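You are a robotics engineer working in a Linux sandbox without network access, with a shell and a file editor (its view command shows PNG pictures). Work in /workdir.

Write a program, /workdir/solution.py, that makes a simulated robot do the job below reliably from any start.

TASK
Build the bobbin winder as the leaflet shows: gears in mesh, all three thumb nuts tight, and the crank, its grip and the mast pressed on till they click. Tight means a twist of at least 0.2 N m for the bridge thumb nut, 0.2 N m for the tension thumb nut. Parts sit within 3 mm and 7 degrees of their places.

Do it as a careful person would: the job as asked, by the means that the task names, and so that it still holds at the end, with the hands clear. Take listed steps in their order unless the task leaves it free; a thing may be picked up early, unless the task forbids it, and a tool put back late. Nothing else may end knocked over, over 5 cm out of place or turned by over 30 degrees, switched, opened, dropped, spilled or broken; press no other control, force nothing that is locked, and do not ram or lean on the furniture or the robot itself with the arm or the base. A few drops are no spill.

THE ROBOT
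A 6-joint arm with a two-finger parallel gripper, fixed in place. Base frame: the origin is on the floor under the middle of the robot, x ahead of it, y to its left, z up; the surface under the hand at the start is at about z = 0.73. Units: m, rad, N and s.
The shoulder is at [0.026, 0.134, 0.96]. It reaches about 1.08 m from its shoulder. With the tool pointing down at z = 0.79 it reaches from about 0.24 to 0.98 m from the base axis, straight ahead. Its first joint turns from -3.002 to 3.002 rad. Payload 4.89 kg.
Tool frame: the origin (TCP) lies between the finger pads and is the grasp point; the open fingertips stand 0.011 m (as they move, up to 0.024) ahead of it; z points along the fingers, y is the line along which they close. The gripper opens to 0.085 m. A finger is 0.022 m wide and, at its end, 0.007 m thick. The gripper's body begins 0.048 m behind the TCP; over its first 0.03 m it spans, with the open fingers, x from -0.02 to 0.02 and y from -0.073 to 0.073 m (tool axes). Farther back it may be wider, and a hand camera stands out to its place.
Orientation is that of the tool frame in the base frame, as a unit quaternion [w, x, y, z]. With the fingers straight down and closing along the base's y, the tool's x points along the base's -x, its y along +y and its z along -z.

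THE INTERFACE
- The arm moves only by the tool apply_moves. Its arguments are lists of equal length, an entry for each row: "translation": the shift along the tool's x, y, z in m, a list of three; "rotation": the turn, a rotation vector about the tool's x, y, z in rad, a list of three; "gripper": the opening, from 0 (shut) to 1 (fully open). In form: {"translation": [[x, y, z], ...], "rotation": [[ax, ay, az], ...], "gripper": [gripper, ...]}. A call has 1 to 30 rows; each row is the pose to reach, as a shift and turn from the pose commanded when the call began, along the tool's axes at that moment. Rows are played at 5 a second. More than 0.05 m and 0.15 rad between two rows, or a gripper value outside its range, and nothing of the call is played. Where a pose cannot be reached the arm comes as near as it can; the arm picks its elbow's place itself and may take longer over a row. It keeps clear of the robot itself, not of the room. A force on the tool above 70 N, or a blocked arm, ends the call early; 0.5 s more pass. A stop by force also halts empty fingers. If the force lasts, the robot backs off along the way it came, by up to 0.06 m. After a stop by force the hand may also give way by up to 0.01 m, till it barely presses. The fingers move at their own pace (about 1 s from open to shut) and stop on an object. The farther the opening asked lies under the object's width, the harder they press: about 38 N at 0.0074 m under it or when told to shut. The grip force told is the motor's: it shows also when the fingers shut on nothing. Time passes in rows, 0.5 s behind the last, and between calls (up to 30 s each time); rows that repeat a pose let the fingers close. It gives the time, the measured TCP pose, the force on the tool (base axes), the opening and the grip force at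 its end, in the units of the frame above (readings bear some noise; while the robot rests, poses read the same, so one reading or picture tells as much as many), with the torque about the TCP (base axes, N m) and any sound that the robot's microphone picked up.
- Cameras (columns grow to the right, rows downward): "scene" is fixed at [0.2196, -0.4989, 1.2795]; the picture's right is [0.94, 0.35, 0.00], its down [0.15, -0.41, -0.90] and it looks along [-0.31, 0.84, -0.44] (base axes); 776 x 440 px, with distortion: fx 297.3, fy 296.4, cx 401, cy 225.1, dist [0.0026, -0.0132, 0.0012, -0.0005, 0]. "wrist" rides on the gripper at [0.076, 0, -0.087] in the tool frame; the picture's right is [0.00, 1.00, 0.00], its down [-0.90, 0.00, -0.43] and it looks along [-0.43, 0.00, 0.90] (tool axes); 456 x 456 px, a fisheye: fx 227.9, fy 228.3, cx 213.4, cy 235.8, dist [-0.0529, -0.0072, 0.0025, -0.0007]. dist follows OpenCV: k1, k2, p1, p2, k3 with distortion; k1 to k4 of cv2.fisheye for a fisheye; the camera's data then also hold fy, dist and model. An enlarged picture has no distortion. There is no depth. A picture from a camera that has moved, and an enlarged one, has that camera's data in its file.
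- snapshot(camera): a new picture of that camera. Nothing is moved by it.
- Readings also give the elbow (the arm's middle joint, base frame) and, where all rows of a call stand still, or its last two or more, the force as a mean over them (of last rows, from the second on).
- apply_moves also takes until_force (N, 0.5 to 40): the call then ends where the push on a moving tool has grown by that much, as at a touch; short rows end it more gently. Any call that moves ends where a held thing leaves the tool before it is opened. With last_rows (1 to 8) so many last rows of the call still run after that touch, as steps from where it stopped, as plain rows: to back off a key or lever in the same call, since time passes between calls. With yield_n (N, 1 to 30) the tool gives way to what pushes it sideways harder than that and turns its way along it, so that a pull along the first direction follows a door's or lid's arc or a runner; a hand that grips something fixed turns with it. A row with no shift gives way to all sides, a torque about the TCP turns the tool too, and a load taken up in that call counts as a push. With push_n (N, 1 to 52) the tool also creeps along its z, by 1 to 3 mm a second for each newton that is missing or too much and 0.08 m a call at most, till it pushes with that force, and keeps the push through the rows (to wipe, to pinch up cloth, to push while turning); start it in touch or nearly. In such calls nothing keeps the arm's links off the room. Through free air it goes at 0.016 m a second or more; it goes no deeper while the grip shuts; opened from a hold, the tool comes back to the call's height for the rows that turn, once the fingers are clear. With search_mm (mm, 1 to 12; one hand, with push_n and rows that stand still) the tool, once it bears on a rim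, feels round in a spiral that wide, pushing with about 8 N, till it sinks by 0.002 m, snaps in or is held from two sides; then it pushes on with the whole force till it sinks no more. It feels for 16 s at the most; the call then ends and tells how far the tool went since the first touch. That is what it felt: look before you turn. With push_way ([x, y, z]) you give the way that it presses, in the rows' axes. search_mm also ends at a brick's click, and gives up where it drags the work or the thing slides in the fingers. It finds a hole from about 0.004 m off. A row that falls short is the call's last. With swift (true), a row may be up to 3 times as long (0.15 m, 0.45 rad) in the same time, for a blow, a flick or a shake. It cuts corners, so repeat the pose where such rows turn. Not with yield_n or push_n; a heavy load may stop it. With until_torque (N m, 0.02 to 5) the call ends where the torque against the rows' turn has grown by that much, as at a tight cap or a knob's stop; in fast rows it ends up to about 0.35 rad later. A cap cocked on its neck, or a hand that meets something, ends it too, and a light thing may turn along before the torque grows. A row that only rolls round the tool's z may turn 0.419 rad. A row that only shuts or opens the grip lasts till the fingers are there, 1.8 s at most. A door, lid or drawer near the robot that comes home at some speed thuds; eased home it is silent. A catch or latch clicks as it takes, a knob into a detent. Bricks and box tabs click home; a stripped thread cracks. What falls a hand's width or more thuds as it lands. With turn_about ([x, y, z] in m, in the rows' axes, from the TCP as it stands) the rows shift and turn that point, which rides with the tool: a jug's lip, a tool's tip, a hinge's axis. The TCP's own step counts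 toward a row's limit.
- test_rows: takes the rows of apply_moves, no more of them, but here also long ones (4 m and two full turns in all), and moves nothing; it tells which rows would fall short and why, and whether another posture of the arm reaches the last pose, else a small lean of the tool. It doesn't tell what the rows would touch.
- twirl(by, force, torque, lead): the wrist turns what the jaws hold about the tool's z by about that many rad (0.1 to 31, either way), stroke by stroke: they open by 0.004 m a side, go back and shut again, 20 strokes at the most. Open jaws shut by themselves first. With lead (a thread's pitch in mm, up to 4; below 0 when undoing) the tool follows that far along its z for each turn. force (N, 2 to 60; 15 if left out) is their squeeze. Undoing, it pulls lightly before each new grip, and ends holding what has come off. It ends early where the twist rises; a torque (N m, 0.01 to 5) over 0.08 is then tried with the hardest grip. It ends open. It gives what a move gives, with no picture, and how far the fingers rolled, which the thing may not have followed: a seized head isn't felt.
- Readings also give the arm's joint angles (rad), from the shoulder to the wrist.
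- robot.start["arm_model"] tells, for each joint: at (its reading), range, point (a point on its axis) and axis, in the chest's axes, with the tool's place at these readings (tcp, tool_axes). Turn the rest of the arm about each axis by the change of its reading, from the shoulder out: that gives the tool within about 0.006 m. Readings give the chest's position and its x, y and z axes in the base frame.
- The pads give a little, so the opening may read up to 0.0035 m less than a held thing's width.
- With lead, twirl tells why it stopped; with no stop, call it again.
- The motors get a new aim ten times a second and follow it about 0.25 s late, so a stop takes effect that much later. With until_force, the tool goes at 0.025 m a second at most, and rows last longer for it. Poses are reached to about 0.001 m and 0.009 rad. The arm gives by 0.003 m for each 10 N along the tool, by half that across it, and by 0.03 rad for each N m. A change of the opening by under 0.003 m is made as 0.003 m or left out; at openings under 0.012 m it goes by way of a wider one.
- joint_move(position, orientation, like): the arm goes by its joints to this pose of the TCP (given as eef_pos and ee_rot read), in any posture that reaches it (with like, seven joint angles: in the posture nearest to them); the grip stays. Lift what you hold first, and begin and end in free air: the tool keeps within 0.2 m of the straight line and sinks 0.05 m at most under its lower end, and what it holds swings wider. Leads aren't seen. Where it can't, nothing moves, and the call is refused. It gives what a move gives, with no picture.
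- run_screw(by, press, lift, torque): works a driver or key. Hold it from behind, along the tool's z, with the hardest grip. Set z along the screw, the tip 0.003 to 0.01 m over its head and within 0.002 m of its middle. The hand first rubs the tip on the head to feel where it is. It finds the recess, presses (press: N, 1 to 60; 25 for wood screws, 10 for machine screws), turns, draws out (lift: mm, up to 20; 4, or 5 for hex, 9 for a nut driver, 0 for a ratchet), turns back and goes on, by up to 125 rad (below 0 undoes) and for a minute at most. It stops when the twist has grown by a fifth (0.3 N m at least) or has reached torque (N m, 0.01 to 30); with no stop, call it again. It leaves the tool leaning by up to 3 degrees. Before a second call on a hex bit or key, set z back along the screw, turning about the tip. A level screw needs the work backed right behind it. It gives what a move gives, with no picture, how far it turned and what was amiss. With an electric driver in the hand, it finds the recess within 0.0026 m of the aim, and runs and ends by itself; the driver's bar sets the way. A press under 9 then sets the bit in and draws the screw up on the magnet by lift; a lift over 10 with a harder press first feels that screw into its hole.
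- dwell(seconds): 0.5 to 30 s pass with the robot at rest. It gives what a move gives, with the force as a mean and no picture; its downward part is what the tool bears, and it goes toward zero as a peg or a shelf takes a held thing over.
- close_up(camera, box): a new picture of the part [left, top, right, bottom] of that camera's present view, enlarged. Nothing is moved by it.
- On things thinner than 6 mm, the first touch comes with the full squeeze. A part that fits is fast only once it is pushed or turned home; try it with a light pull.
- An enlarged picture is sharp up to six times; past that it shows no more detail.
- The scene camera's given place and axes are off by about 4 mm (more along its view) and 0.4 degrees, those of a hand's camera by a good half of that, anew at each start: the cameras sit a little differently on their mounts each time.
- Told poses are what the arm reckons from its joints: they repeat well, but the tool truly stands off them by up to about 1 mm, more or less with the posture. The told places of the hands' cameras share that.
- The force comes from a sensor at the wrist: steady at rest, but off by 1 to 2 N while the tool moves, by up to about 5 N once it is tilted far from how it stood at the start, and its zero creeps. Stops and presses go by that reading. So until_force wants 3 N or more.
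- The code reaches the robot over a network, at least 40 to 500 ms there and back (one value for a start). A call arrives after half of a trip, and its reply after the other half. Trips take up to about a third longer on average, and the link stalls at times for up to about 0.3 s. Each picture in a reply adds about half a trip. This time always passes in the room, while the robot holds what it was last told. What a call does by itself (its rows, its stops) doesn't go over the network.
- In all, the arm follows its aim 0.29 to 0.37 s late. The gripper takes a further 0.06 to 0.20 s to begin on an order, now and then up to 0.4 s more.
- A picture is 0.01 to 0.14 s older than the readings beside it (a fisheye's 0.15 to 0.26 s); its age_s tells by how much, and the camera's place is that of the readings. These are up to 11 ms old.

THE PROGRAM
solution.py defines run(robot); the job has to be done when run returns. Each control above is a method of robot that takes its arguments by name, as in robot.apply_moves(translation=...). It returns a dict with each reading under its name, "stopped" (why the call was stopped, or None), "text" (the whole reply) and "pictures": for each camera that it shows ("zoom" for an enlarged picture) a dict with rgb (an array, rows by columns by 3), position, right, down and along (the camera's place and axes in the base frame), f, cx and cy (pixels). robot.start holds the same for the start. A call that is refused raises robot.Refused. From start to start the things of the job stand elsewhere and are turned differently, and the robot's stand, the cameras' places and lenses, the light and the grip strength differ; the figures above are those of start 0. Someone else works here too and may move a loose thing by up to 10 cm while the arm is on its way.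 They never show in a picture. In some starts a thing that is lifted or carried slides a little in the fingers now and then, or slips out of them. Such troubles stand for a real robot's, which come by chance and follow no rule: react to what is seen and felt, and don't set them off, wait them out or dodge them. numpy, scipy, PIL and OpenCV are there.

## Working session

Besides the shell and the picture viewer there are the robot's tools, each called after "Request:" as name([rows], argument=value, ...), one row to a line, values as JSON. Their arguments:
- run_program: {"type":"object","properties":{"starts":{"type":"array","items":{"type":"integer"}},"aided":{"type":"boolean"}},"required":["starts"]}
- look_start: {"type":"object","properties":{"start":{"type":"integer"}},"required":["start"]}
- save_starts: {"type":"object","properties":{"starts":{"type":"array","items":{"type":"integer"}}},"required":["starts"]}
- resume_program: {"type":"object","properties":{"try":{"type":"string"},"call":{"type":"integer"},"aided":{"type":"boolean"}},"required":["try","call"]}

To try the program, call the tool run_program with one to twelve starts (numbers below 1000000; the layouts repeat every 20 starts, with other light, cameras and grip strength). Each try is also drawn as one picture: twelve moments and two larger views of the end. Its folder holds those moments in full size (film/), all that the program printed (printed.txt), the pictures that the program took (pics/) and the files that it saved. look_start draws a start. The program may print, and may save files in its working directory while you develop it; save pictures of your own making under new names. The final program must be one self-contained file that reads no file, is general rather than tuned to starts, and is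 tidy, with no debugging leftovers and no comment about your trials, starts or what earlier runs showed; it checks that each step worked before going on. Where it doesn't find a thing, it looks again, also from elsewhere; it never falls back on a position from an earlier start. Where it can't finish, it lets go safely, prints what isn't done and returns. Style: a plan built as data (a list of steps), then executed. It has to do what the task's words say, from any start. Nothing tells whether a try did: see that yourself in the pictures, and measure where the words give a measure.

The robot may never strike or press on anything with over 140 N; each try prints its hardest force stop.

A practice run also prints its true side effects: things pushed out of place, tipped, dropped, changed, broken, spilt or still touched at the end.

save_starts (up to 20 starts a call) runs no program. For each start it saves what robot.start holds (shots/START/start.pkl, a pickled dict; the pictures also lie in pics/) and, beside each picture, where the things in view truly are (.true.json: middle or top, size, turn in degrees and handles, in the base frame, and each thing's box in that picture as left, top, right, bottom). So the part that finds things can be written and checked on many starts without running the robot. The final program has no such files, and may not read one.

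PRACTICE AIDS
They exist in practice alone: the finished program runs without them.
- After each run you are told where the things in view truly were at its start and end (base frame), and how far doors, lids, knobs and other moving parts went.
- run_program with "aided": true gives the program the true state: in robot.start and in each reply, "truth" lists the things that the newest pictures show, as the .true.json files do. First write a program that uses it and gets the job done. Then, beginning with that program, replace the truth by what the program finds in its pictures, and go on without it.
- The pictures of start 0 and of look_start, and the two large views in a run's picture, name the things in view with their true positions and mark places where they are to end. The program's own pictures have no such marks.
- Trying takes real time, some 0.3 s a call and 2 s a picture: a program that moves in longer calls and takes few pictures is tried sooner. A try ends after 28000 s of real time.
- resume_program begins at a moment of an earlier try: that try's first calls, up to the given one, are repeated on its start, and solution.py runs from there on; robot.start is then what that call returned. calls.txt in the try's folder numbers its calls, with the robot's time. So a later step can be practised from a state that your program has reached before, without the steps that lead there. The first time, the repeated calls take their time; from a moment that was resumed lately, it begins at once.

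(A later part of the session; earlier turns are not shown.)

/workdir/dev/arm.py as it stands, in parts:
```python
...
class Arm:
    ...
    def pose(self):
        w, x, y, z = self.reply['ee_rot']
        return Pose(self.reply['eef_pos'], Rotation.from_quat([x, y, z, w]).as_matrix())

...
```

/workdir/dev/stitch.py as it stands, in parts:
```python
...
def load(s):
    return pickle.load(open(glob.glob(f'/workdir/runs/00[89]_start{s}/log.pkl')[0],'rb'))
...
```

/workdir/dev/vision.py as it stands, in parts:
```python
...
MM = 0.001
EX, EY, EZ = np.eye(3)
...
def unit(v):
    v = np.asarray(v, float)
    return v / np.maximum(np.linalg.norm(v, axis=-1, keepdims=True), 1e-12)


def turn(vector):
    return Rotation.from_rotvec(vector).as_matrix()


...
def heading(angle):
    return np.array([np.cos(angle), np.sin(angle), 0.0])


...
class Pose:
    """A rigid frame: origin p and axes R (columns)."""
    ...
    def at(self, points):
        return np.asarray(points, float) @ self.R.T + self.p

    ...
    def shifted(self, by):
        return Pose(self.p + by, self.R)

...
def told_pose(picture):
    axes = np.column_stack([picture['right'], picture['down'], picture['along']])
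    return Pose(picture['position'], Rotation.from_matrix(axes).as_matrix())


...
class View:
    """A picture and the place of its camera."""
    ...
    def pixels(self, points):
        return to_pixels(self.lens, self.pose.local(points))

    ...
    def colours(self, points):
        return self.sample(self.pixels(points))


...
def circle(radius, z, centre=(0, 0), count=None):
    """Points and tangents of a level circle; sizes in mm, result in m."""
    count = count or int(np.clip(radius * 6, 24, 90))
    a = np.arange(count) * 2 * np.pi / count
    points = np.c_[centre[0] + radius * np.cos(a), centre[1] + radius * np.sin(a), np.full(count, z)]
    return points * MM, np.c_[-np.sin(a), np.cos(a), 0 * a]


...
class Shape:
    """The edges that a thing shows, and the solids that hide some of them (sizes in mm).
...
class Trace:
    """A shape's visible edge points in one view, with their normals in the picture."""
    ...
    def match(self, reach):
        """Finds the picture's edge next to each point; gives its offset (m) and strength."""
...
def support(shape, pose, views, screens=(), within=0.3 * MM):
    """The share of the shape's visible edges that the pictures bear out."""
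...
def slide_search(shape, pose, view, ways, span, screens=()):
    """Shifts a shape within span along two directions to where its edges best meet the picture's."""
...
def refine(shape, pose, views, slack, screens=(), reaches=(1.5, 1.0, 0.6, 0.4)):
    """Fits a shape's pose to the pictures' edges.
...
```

View /workdir/tmp/b.png

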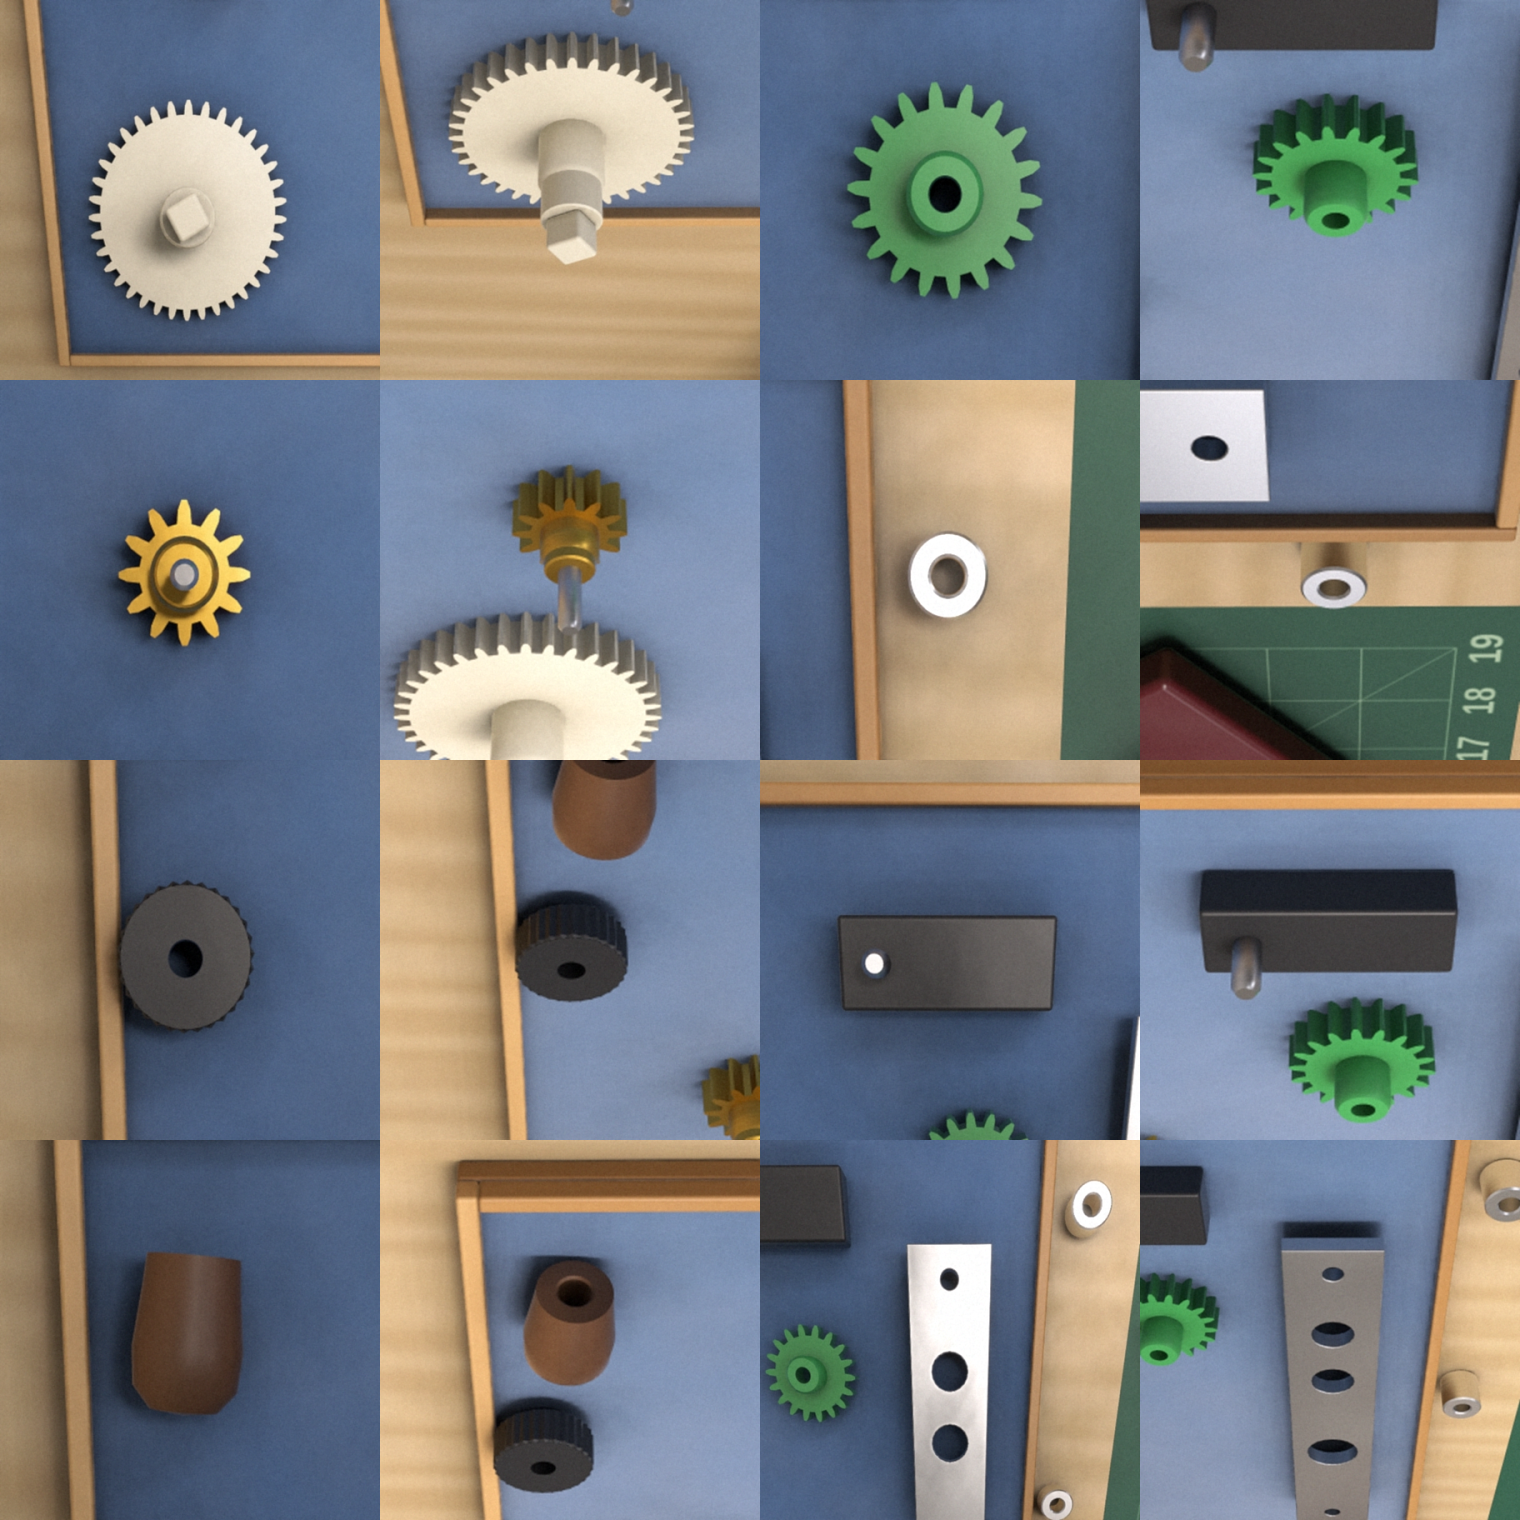

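View /workdir/tmp/a.png

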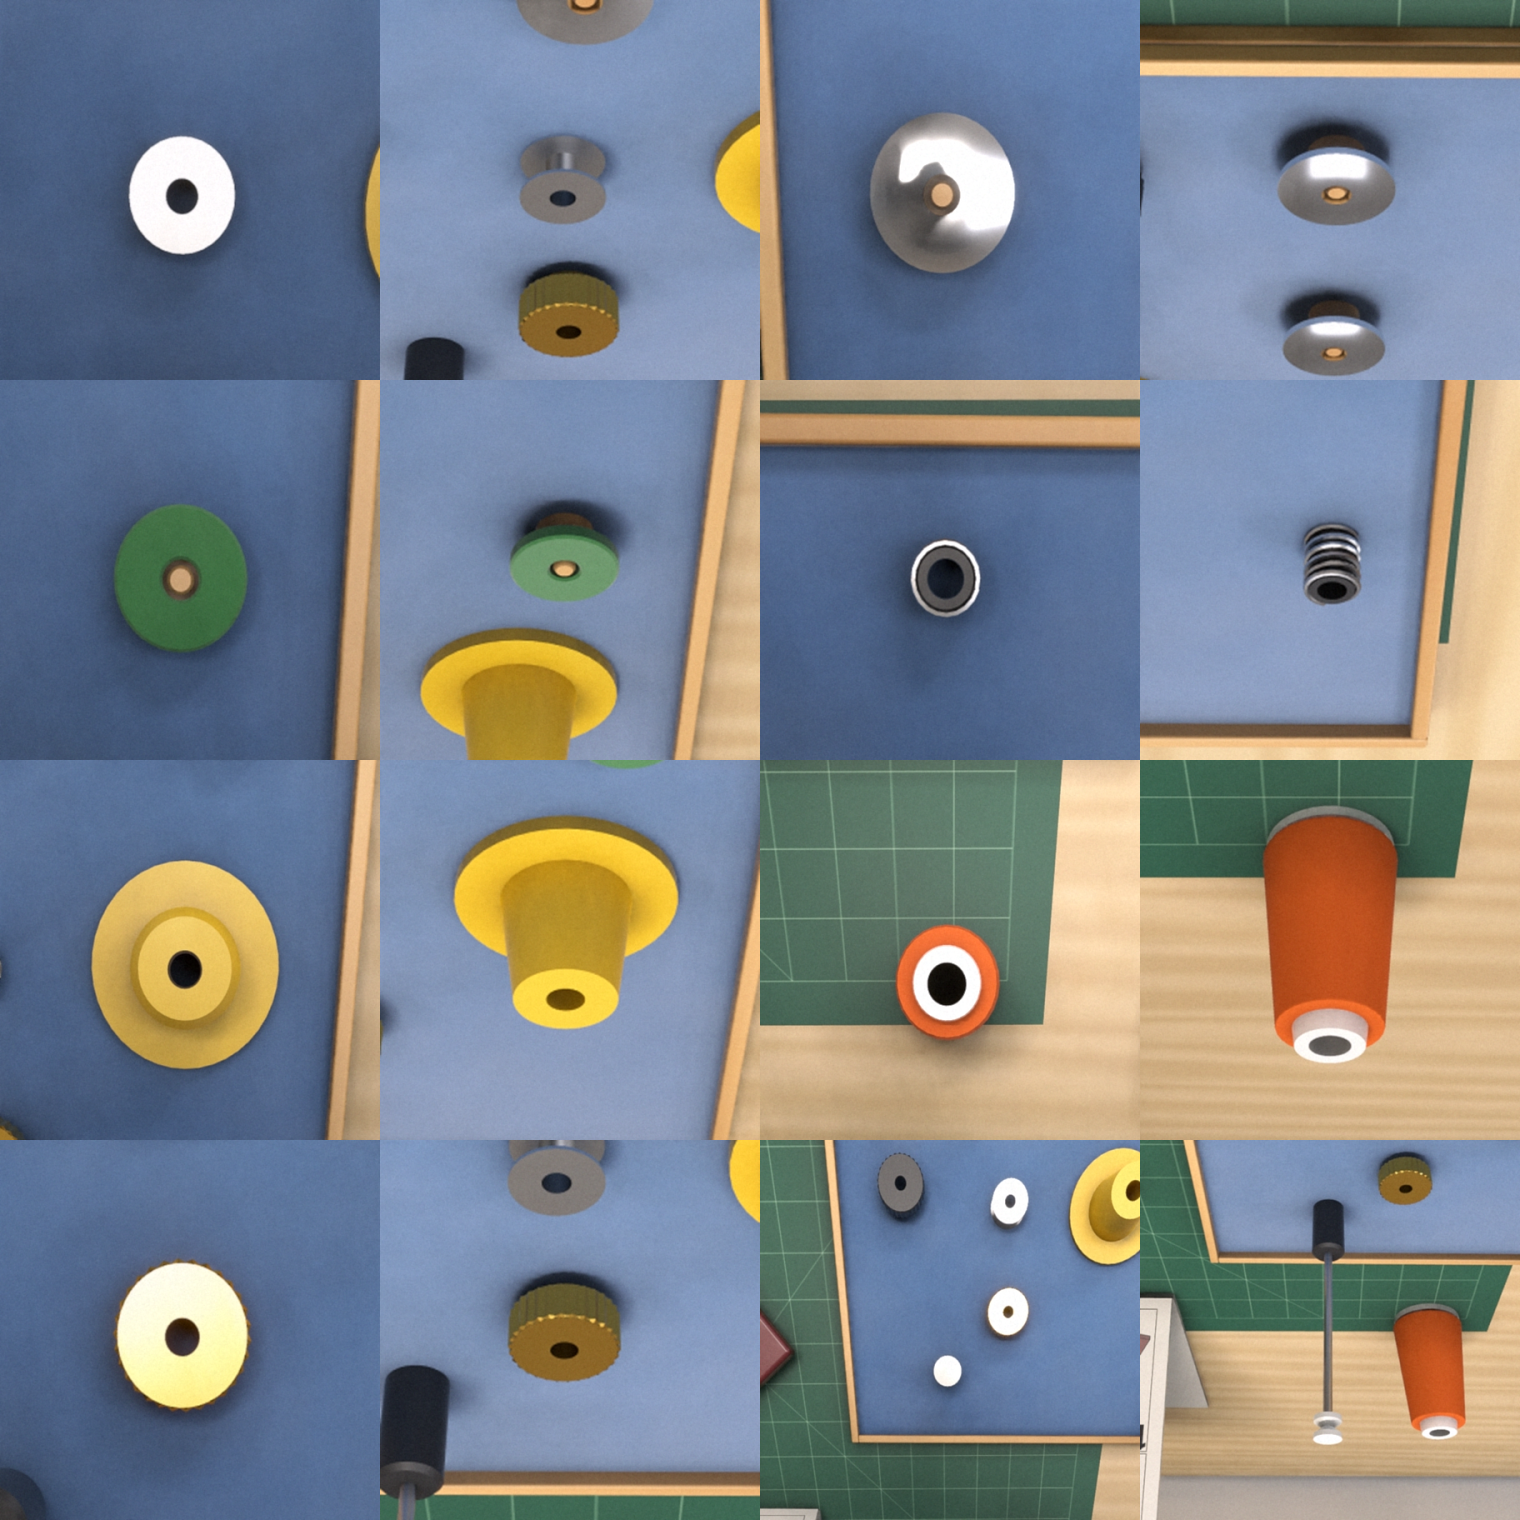

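```bash
cd /workdir; cat > tmp/dims.py <<'E'
import pickle, numpy as np, cv2, sys
exec(open('dev/vision.py').read())
from scipy.optimize import least_squares
np.set_printoptions(precision=2, suppress=True, linewidth=150)
L=pickle.load(open('runs/006_start0/log.pkl','rb'))
E=Pose(np.array([-0.02,-1.17,2.40])*MM, turn(np.array([-5.98,3.9,-0.23])*1e-3))
D=dict(
 large=((.733,.154,.737),[(34,0),(34,10),(10.2,10),(10.2,27),(9.2,27),(9.2,40)],0,[2,3,4,5]),
 middle=((.571,.105,.737),[(16,0),(16,10),(7.4,10),(7.4,20.5),(6.5,22)],3.2,[2,3,4]),
 spindle=((.664,.103,.737),[(10,0),(10,10),(7,10),(7,17),(5.6,19),(5.8,22),(2.6,22),(2.6,36),(2,37)],0,[2,3,5,6,8]),
 spacer=((.531,.23,.730),[(8,0),(8,13.5),(7.6,14)],3.4,[0,2]),
 nut=((.649,.017,.737),[(13,4),(13,13.5),(12.6,14)],3.2,[0,2]),
 tnut=(None,[(13,4),(13,13.5),(12.6,14)],3.2,[0,2]),
 bobbin=((.203,.564,.737),[(10.2,0),(10.2,.8),(4,.8),(4,10.7),(10.2,10.7),(10.2,11.5)],3.1,[1,2,5]),
 disc=((.153,.52,.745),[(13.8,2.5),(13.8,4)],0,[0,1]),
 felt=((.102,.571,.745),[(13,0),(13,4)],3.5,[0,1]),
 spring=((.082,.479,.737),[(6.8,1),(6.8,14),(5.5,15)],3.5,[0,1,2]),
 holder=((.159,.61,.737),[(27,0),(27,4),(16,4),(12,32)],4.4,[0,1,2,3]),
 cone=((.339,.746,.730),[(23,0),(24,5),(17,71),(11.3,71),(11.3,78)],6.5,[0,1,2,3,4]),
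)
ims=[]
for n,(p,prof,hole,used) in D.items():
    views=[View(L[(n,k)][1], told_pose(L[(n,k)][1])@E) for k in ('top','side')]
    if p is None: p=(*views[0].pose.p[:2],.737)
    prof=np.array(prof+[(hole,prof[-1][1])],float); used=used+([len(prof)-1] if hole else [])
    def shape(prof,idx,sides=False):
        cones=[(0,0,*prof[i],*prof[i+1]) for i in range(len(prof)-2) if prof[i+1][1]-prof[i][1]>0.6]
        return Shape([circle(*prof[i],count=72) for i in idx], **({'cones':cones} if sides else {'drums':cones}))
    P=Pose(p); S=shape(prof,used)
    P=slide_search(S,P,views[0],(EX,EY),0.006); P=refine(S,P,views,np.array([.003,.003,1e-6,1e-6,1e-6,1e-6]))
    x0=np.r_[0,0,prof.ravel()]; x=x0.copy()
    for reach in (1.2,0.8,0.5,0.4):
        T=[]; pr=x[2:].reshape(-1,2); Q=P.shifted([x[0]*MM,x[1]*MM,0])
        for v in views:
            for i in used:
                t=Trace(v,shape(pr,[i]),Q)
                if len(t.local)>5: t.match(reach*MM); t.dirs=unit(t.local*[1,1,0]); T.append((v,i,t))
        def res(x):
            pr=x[2:].reshape(-1,2); Q=P.shifted([x[0]*MM,x[1]*MM,0])
            return np.concatenate([((t.found-v.pixels(Q.at((t.dirs*pr[i,0]+EZ*pr[i,1])*MM)))*t.normal).sum(1)/t.scale/MM*np.sqrt(t.strength) for v,i,t in T]+[(x-x0)*0.1])
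        x=least_squares(res,x,loss='cauchy',f_scale=0.2).x
    pr=x[2:].reshape(-1,2); Q=P.shifted([x[0]*MM,x[1]*MM,0])
    print(n,(Q.p-p)[:2]/MM,[tuple(pr[i].round(1).tolist()) for i in used], round(support(shape(pr,used),Q,views),2))
    v=views[1]; im=cv2.resize(v.image,None,fx=2,fy=2).astype('u1'); t=Trace(v,shape(pr,used,True),Q)
    for q in t.pixels: cv2.circle(im,(int(q[0]*2+.5),int(q[1]*2+.5)),1,(255,0,255),-1)
    c=(t.pixels.min(0)+t.pixels.max(0)); h=(t.pixels.max(0)-t.pixels.min(0)).max()+30
    ims.append(cv2.resize(cv2.getRectSubPix(im,(int(2*h),int(2*h)),tuple(c)),(380,380),interpolation=cv2.INTER_AREA))
cv2.imwrite('tmp/a.png',np.vstack([np.hstack(ims[i:i+4]) for i in range(0,len(ims),4)])[...,::-1])
E
python3 tmp/dims.py
```

```text
large [-1.87 -0.92] [(10.5, 10.8), (9.7, 27.1), (9.3, 28.6), (9.3, 39.9)] 0.55
middle [-0.77 -1.08] [(7.8, 10.8), (7.5, 21.0), (6.5, 22.5), (3.2, 22.4)] 0.59
spindle [-0.52 -1.73] [(7.2, 10.4), (7.0, 16.5), (5.5, 20.7), (2.9, 21.5), (1.8, 37.1)] 0.65
spacer [0. 0.] [(8.0, 0.0), (7.6, 14.0), (3.4, 14.0)] 0.0
numpy/_core/fromnumeric.py:3860: RuntimeWarning: Mean of empty slice.
  return _methods._mean(a, axis=axis, dtype=dtype,
numpy/_core/_methods.py:144: RuntimeWarning: invalid value encountered in scalar divide
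  ret = ret.dtype.type(ret / rcount)
Traceback (most recent call last):
  File "/workdir/tmp/dims.py", line 46, in <module>
    c=(t.pixels.min(0)+t.pixels.max(0)); h=(t.pixels.max(0)-t.pixels.min(0)).max()+30
       ~~~~~~~~~~~~^^^
ValueError: zero-size array to reduction operation minimum which has no identity
```

View /workdir/tmp/a.png

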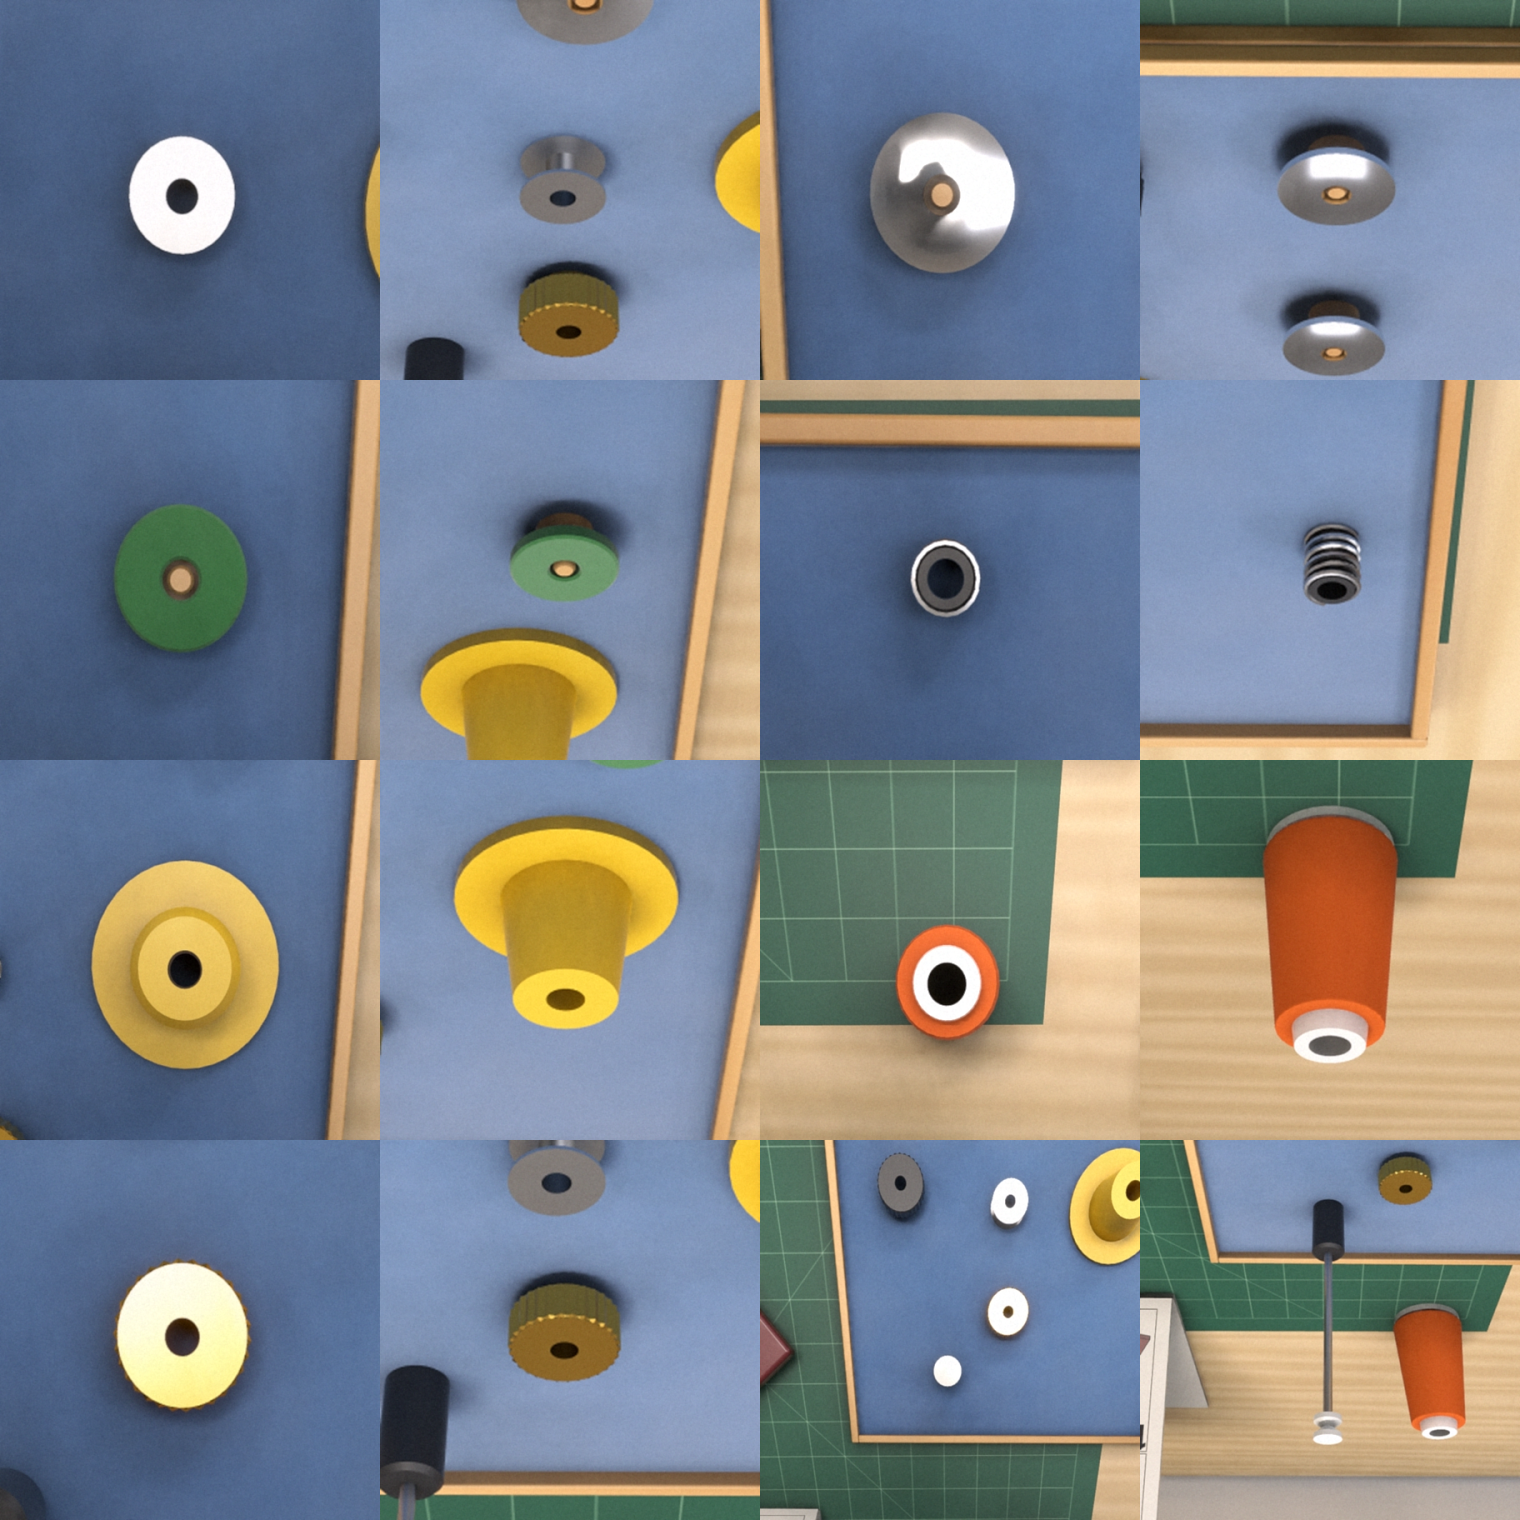

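```bash
cd /workdir; sed -i 's/spacer=((.531,.23,.730)/spacer=((.444,.146,.730)/; s/if p is None: p=/if p is None or np.hypot(*(views[0].pose.p[:2]-p[:2]))>0.02: p=/; s/p=(\*views\[0\].pose.p\[:2\],.737)/p=(*views[0].pose.p[:2],.737 if p is None else p[2])/' tmp/dims.py; python3 tmp/dims.py 2>&1 | tail -14
```

```text
numpy/_core/_methods.py:144: RuntimeWarning: invalid value encountered in scalar divide
  ret = ret.dtype.type(ret / rcount)
large [-1.87 -0.92] [(10.5, 10.8), (9.7, 27.1), (9.3, 28.6), (9.3, 39.9)] 0.55
middle [-0.77 -1.08] [(7.8, 10.8), (7.5, 21.0), (6.5, 22.5), (3.2, 22.4)] 0.59
spindle [-0.52 -1.73] [(7.2, 10.4), (7.0, 16.5), (5.5, 20.7), (2.9, 21.5), (1.8, 37.1)] 0.65
spacer [-0.6  -0.96] [(7.4, -0.1), (7.4, 14.9), (3.4, 14.0)] 0.65
nut [-0.14 -1.02] [(12.9, 4.7), (12.5, 13.4), (3.3, 14.2)] 0.6
tnut [ 0.44 -1.66] [(12.9, 4.0), (12.6, 13.6), (3.3, 13.7)] 0.84
bobbin [ 0.4  -1.52] [(10.7, -0.2), (2.5, -1.3), (10.3, 10.8), (3.1, 10.8)] 0.8
disc [ 0.46 -0.43] [(14.1, 2.0), (14.0, 3.9)] 0.81
felt [ 0.56 -1.44] [(13.1, 0.5), (13.0, 3.3), (3.5, 4.2)] 0.68
spring [-0.01 -1.17] [(7.0, 2.3), (6.6, 14.7), (5.8, 15.6), (3.5, 15.5)] 0.8
holder [ 0.63 -1.29] [(26.2, -1.2), (27.0, 3.5), (16.0, 3.6), (12.0, 31.6), (4.4, 31.6)] 0.71
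cone [-0.34 -1.07] [(23.1, -0.2), (23.9, 4.8), (17.3, 71.4), (11.7, 71.3), (11.3, 77.4), (6.4, 77.4)] 0.8
```

View /workdir/tmp/a.png

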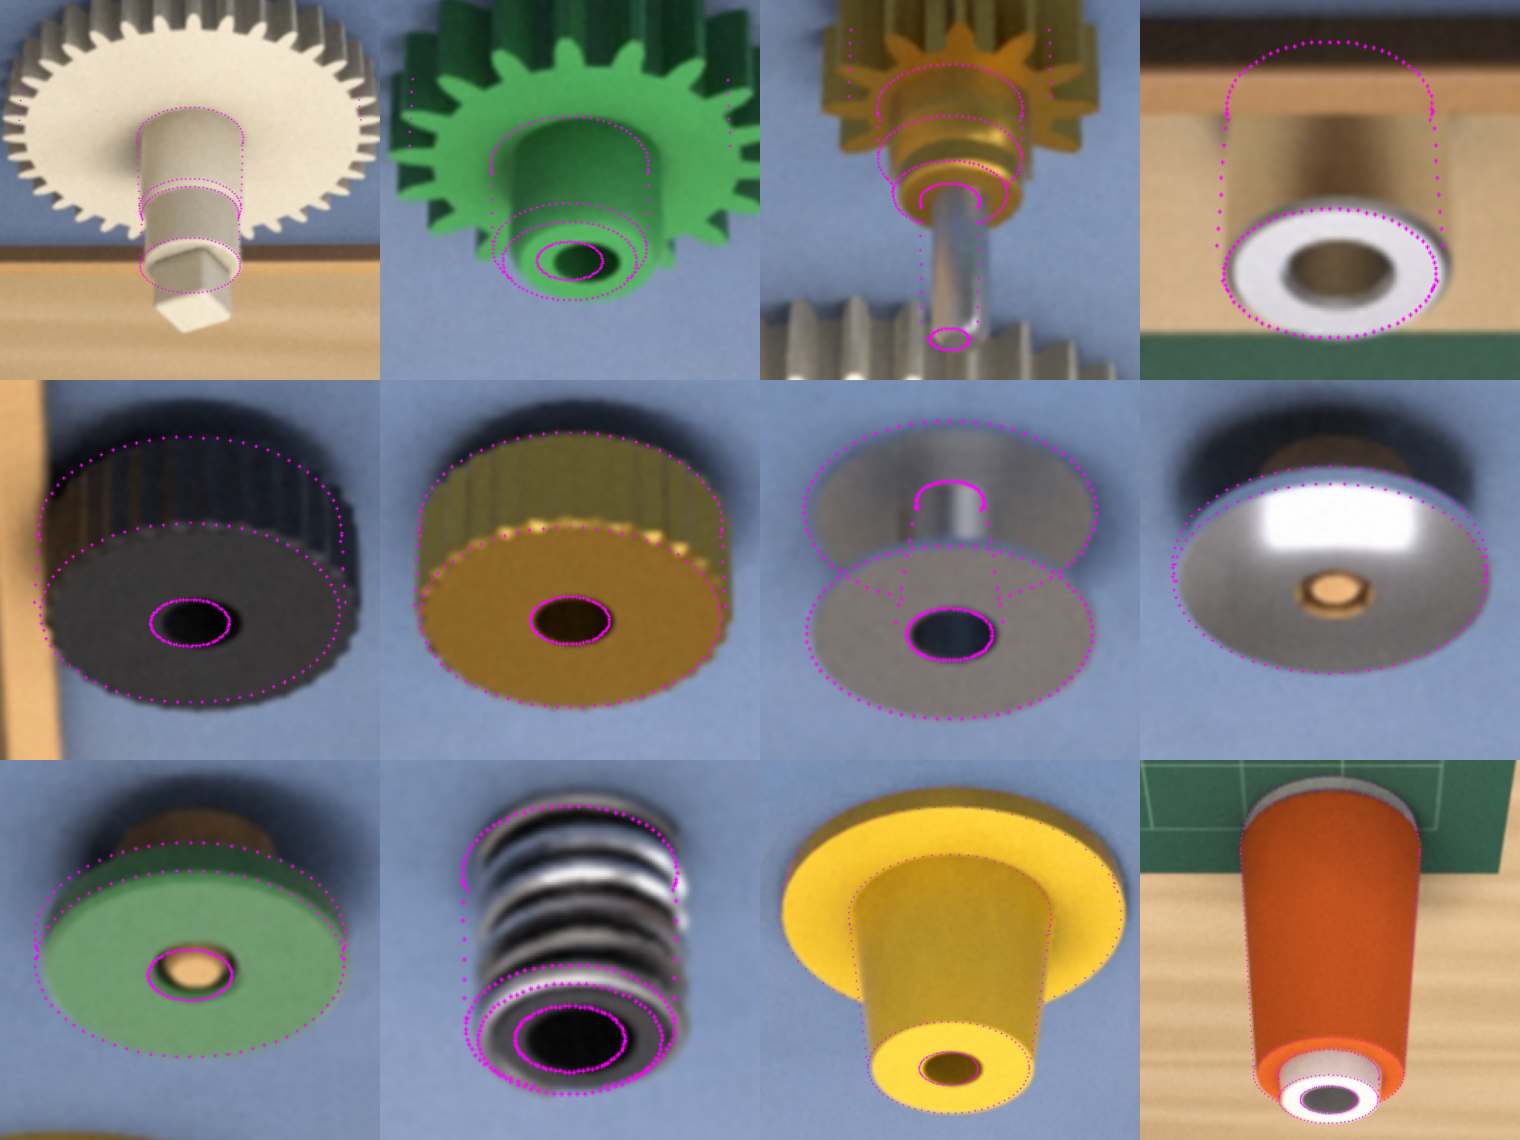

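```bash
cd /workdir; sed -n '/^def run/,$p' runs/006_start0/solution.py | head -60; grep -n "def " runs/006_start0/solution.py; head -20 runs/006_start0/calls.txt | cut -c1-200
```

```text
def run(robot):
    parts = dict(large=[0.733,0.154,0.762,0.05], middle=[0.571,0.105,0.748,0.03], spindle=[0.664,0.103,0.755,0.03], spacer=[0.444,0.146,0.737,0.02],
      nut=[0.649,0.017,0.744,0.025], crank=[0.535,0.057,0.75,0.04], grip=[0.604,-0.018,0.747,0.025], bridgeA=[0.524,0.146,0.748,0.06], bridgeB=[0.604,0.226,0.748,0.06],
      bobbin=[0.203,0.564,0.743,0.02], disc=[0.203,0.468,0.747,0.025], felt=[0.102,0.571,0.747,0.025], spring=[0.082,0.479,0.744,0.02],
      holder=[0.159,0.61,0.753,0.04], cone=[0.339,0.746,0.769,0.055], tnut=[0.241,0.604,0.744,0.025], mast=[0.292,0.6,0.798,0.075])
    a = np.radians(82); ex = np.array([np.cos(a), np.sin(a), 0]); ey = np.array([-np.sin(a), np.cos(a), 0]); c = np.array([0.403,0.361,0.76])
    for n,(x,y) in dict(p1=(0.13,0),p2=(0.073,0),p3=(0.02,0),p4=(-0.01,0),p5=(-0.04,0),p6=(-0.05,0.05),p7=(-0.11,0.035),p8=(-0.1,-0.04)).items():
        parts[n] = list(c+ex*x+ey*y)+[0.04]
    log = {}
    for name, (x, y, z, r) in parts.items():
        p = np.array([x, y, z])
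        for view in ('top', 'side'):
            if view == 'top':
                R = down(np.radians(45)); campos = p + np.array([0,0,0.22 if name!='mast' else 0.27]); campos[2] = max(campos[2], 0.99)
            else:
                R = down(np.radians(45), np.radians(20)); campos = p + np.array([-0.19,-0.19,0]); campos[2] = 0.95
                if np.hypot(*campos[:2]) < 0.33:
                    R = down(np.radians(135), np.radians(20)); campos = p + np.array([0.19,-0.19,0]); campos[2] = 0.95
            tcp = campos - R @ np.array([0.076, 0, -0.087])
            try:
                robot.joint_move(position=list(tcp), orientation=quat(R))
            except robot.Refused as e:
                print(name, view, e); continue
            cam = robot.snapshot(camera='wrist')['pictures']['wrist']
            z = zoom_at(robot, cam, p, max(30, 228*r/np.linalg.norm(p-cam['position'])*1.1))
            print(name, view, z['text'])
            log[name, view] = (cam, z['pictures']['zoom'])
    pickle.dump(log, open('log.pkl', 'wb'))
5:def quat(R):
9:def down(yaw, pitch=0.0):
13:def fish(cam, pts):
20:def zoom_at(robot, cam, p, half):
24:def run(robot):
1 2.2 s joint_move
2 2.3 s snapshot
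3 2.6 s close_up
4 4.6 s joint_move
5 4.8 s snapshot
6 5.0 s close_up
7 6.6 s joint_move
8 6.8 s snapshot
9 7.2 s close_up
10 9.0 s joint_move
11 9.2 s snapshot
12 9.4 s close_up
13 12.4 s joint_move
14 12.5 s snapshot
15 12.7 s close_up
16 15.5 s joint_move
17 15.6 s snapshot
18 15.8 s close_up
19 18.5 s joint_move
20 18.6 s snapshot
```

```bash
cd /workdir; cat > tmp/rect.py <<'E'
import pickle, numpy as np, cv2, sys
exec(open('dev/vision.py').read())
L=pickle.load(open('runs/006_start0/log.pkl','rb'))
E=Pose(np.array([-0.02,-1.17,2.40])*MM, turn(np.array([-5.98,3.9,-0.23])*1e-3))
def V(n,k): return View(L[(n,k)][1], told_pose(L[(n,k)][1])@E)
def rect(v,c,a,b,half,step=5):
    g=np.linspace(-half,half,600)*MM
    im=v.colours(np.array(c)+g[None,:,None]*a-g[:,None,None]*b).clip(0,255).astype('u1').copy()
    for t in np.arange(-int(half/step)*step,half,step):
        for s in np.arange(-int(half/step)*step,half,step):
            cv2.circle(im,(int((t+half)/(2*half)*599+.5),int((s+half)/(2*half)*599+.5)),3 if t==0 or s==0 else 1,(255,0,255),-1)
    return im
ims=[rect(V('large','top'),(.7311,.1531,.787),heading(np.radians(-16)),heading(np.radians(74)),15,2.5),
 rect(V('middle','top'),(.5702,.1039,.747),EX,EY,22,2.5),
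 rect(V('crank','top'),(.535,.057,.752),heading(np.radians(135)),heading(np.radians(225)),40),
 rect(V('grip','top'),(.604,-.018,.747),heading(np.radians(45)),heading(np.radians(135)),20,2.5)]
v=V('mast','side'); c=np.array([.2925,.599,.737]); a=unit(np.cross(c-v.pose.p,EZ))
ims+=[rect(v,c+EZ*.02,a,EZ,25),rect(v,c+EZ*.11,a,EZ,25)]
cv2.imwrite('tmp/a.png',np.vstack([np.hstack(ims[i:i+3]) for i in range(0,len(ims),3)])[...,::-1])
E
python3 tmp/rect.py
```

```text
(no output)
```

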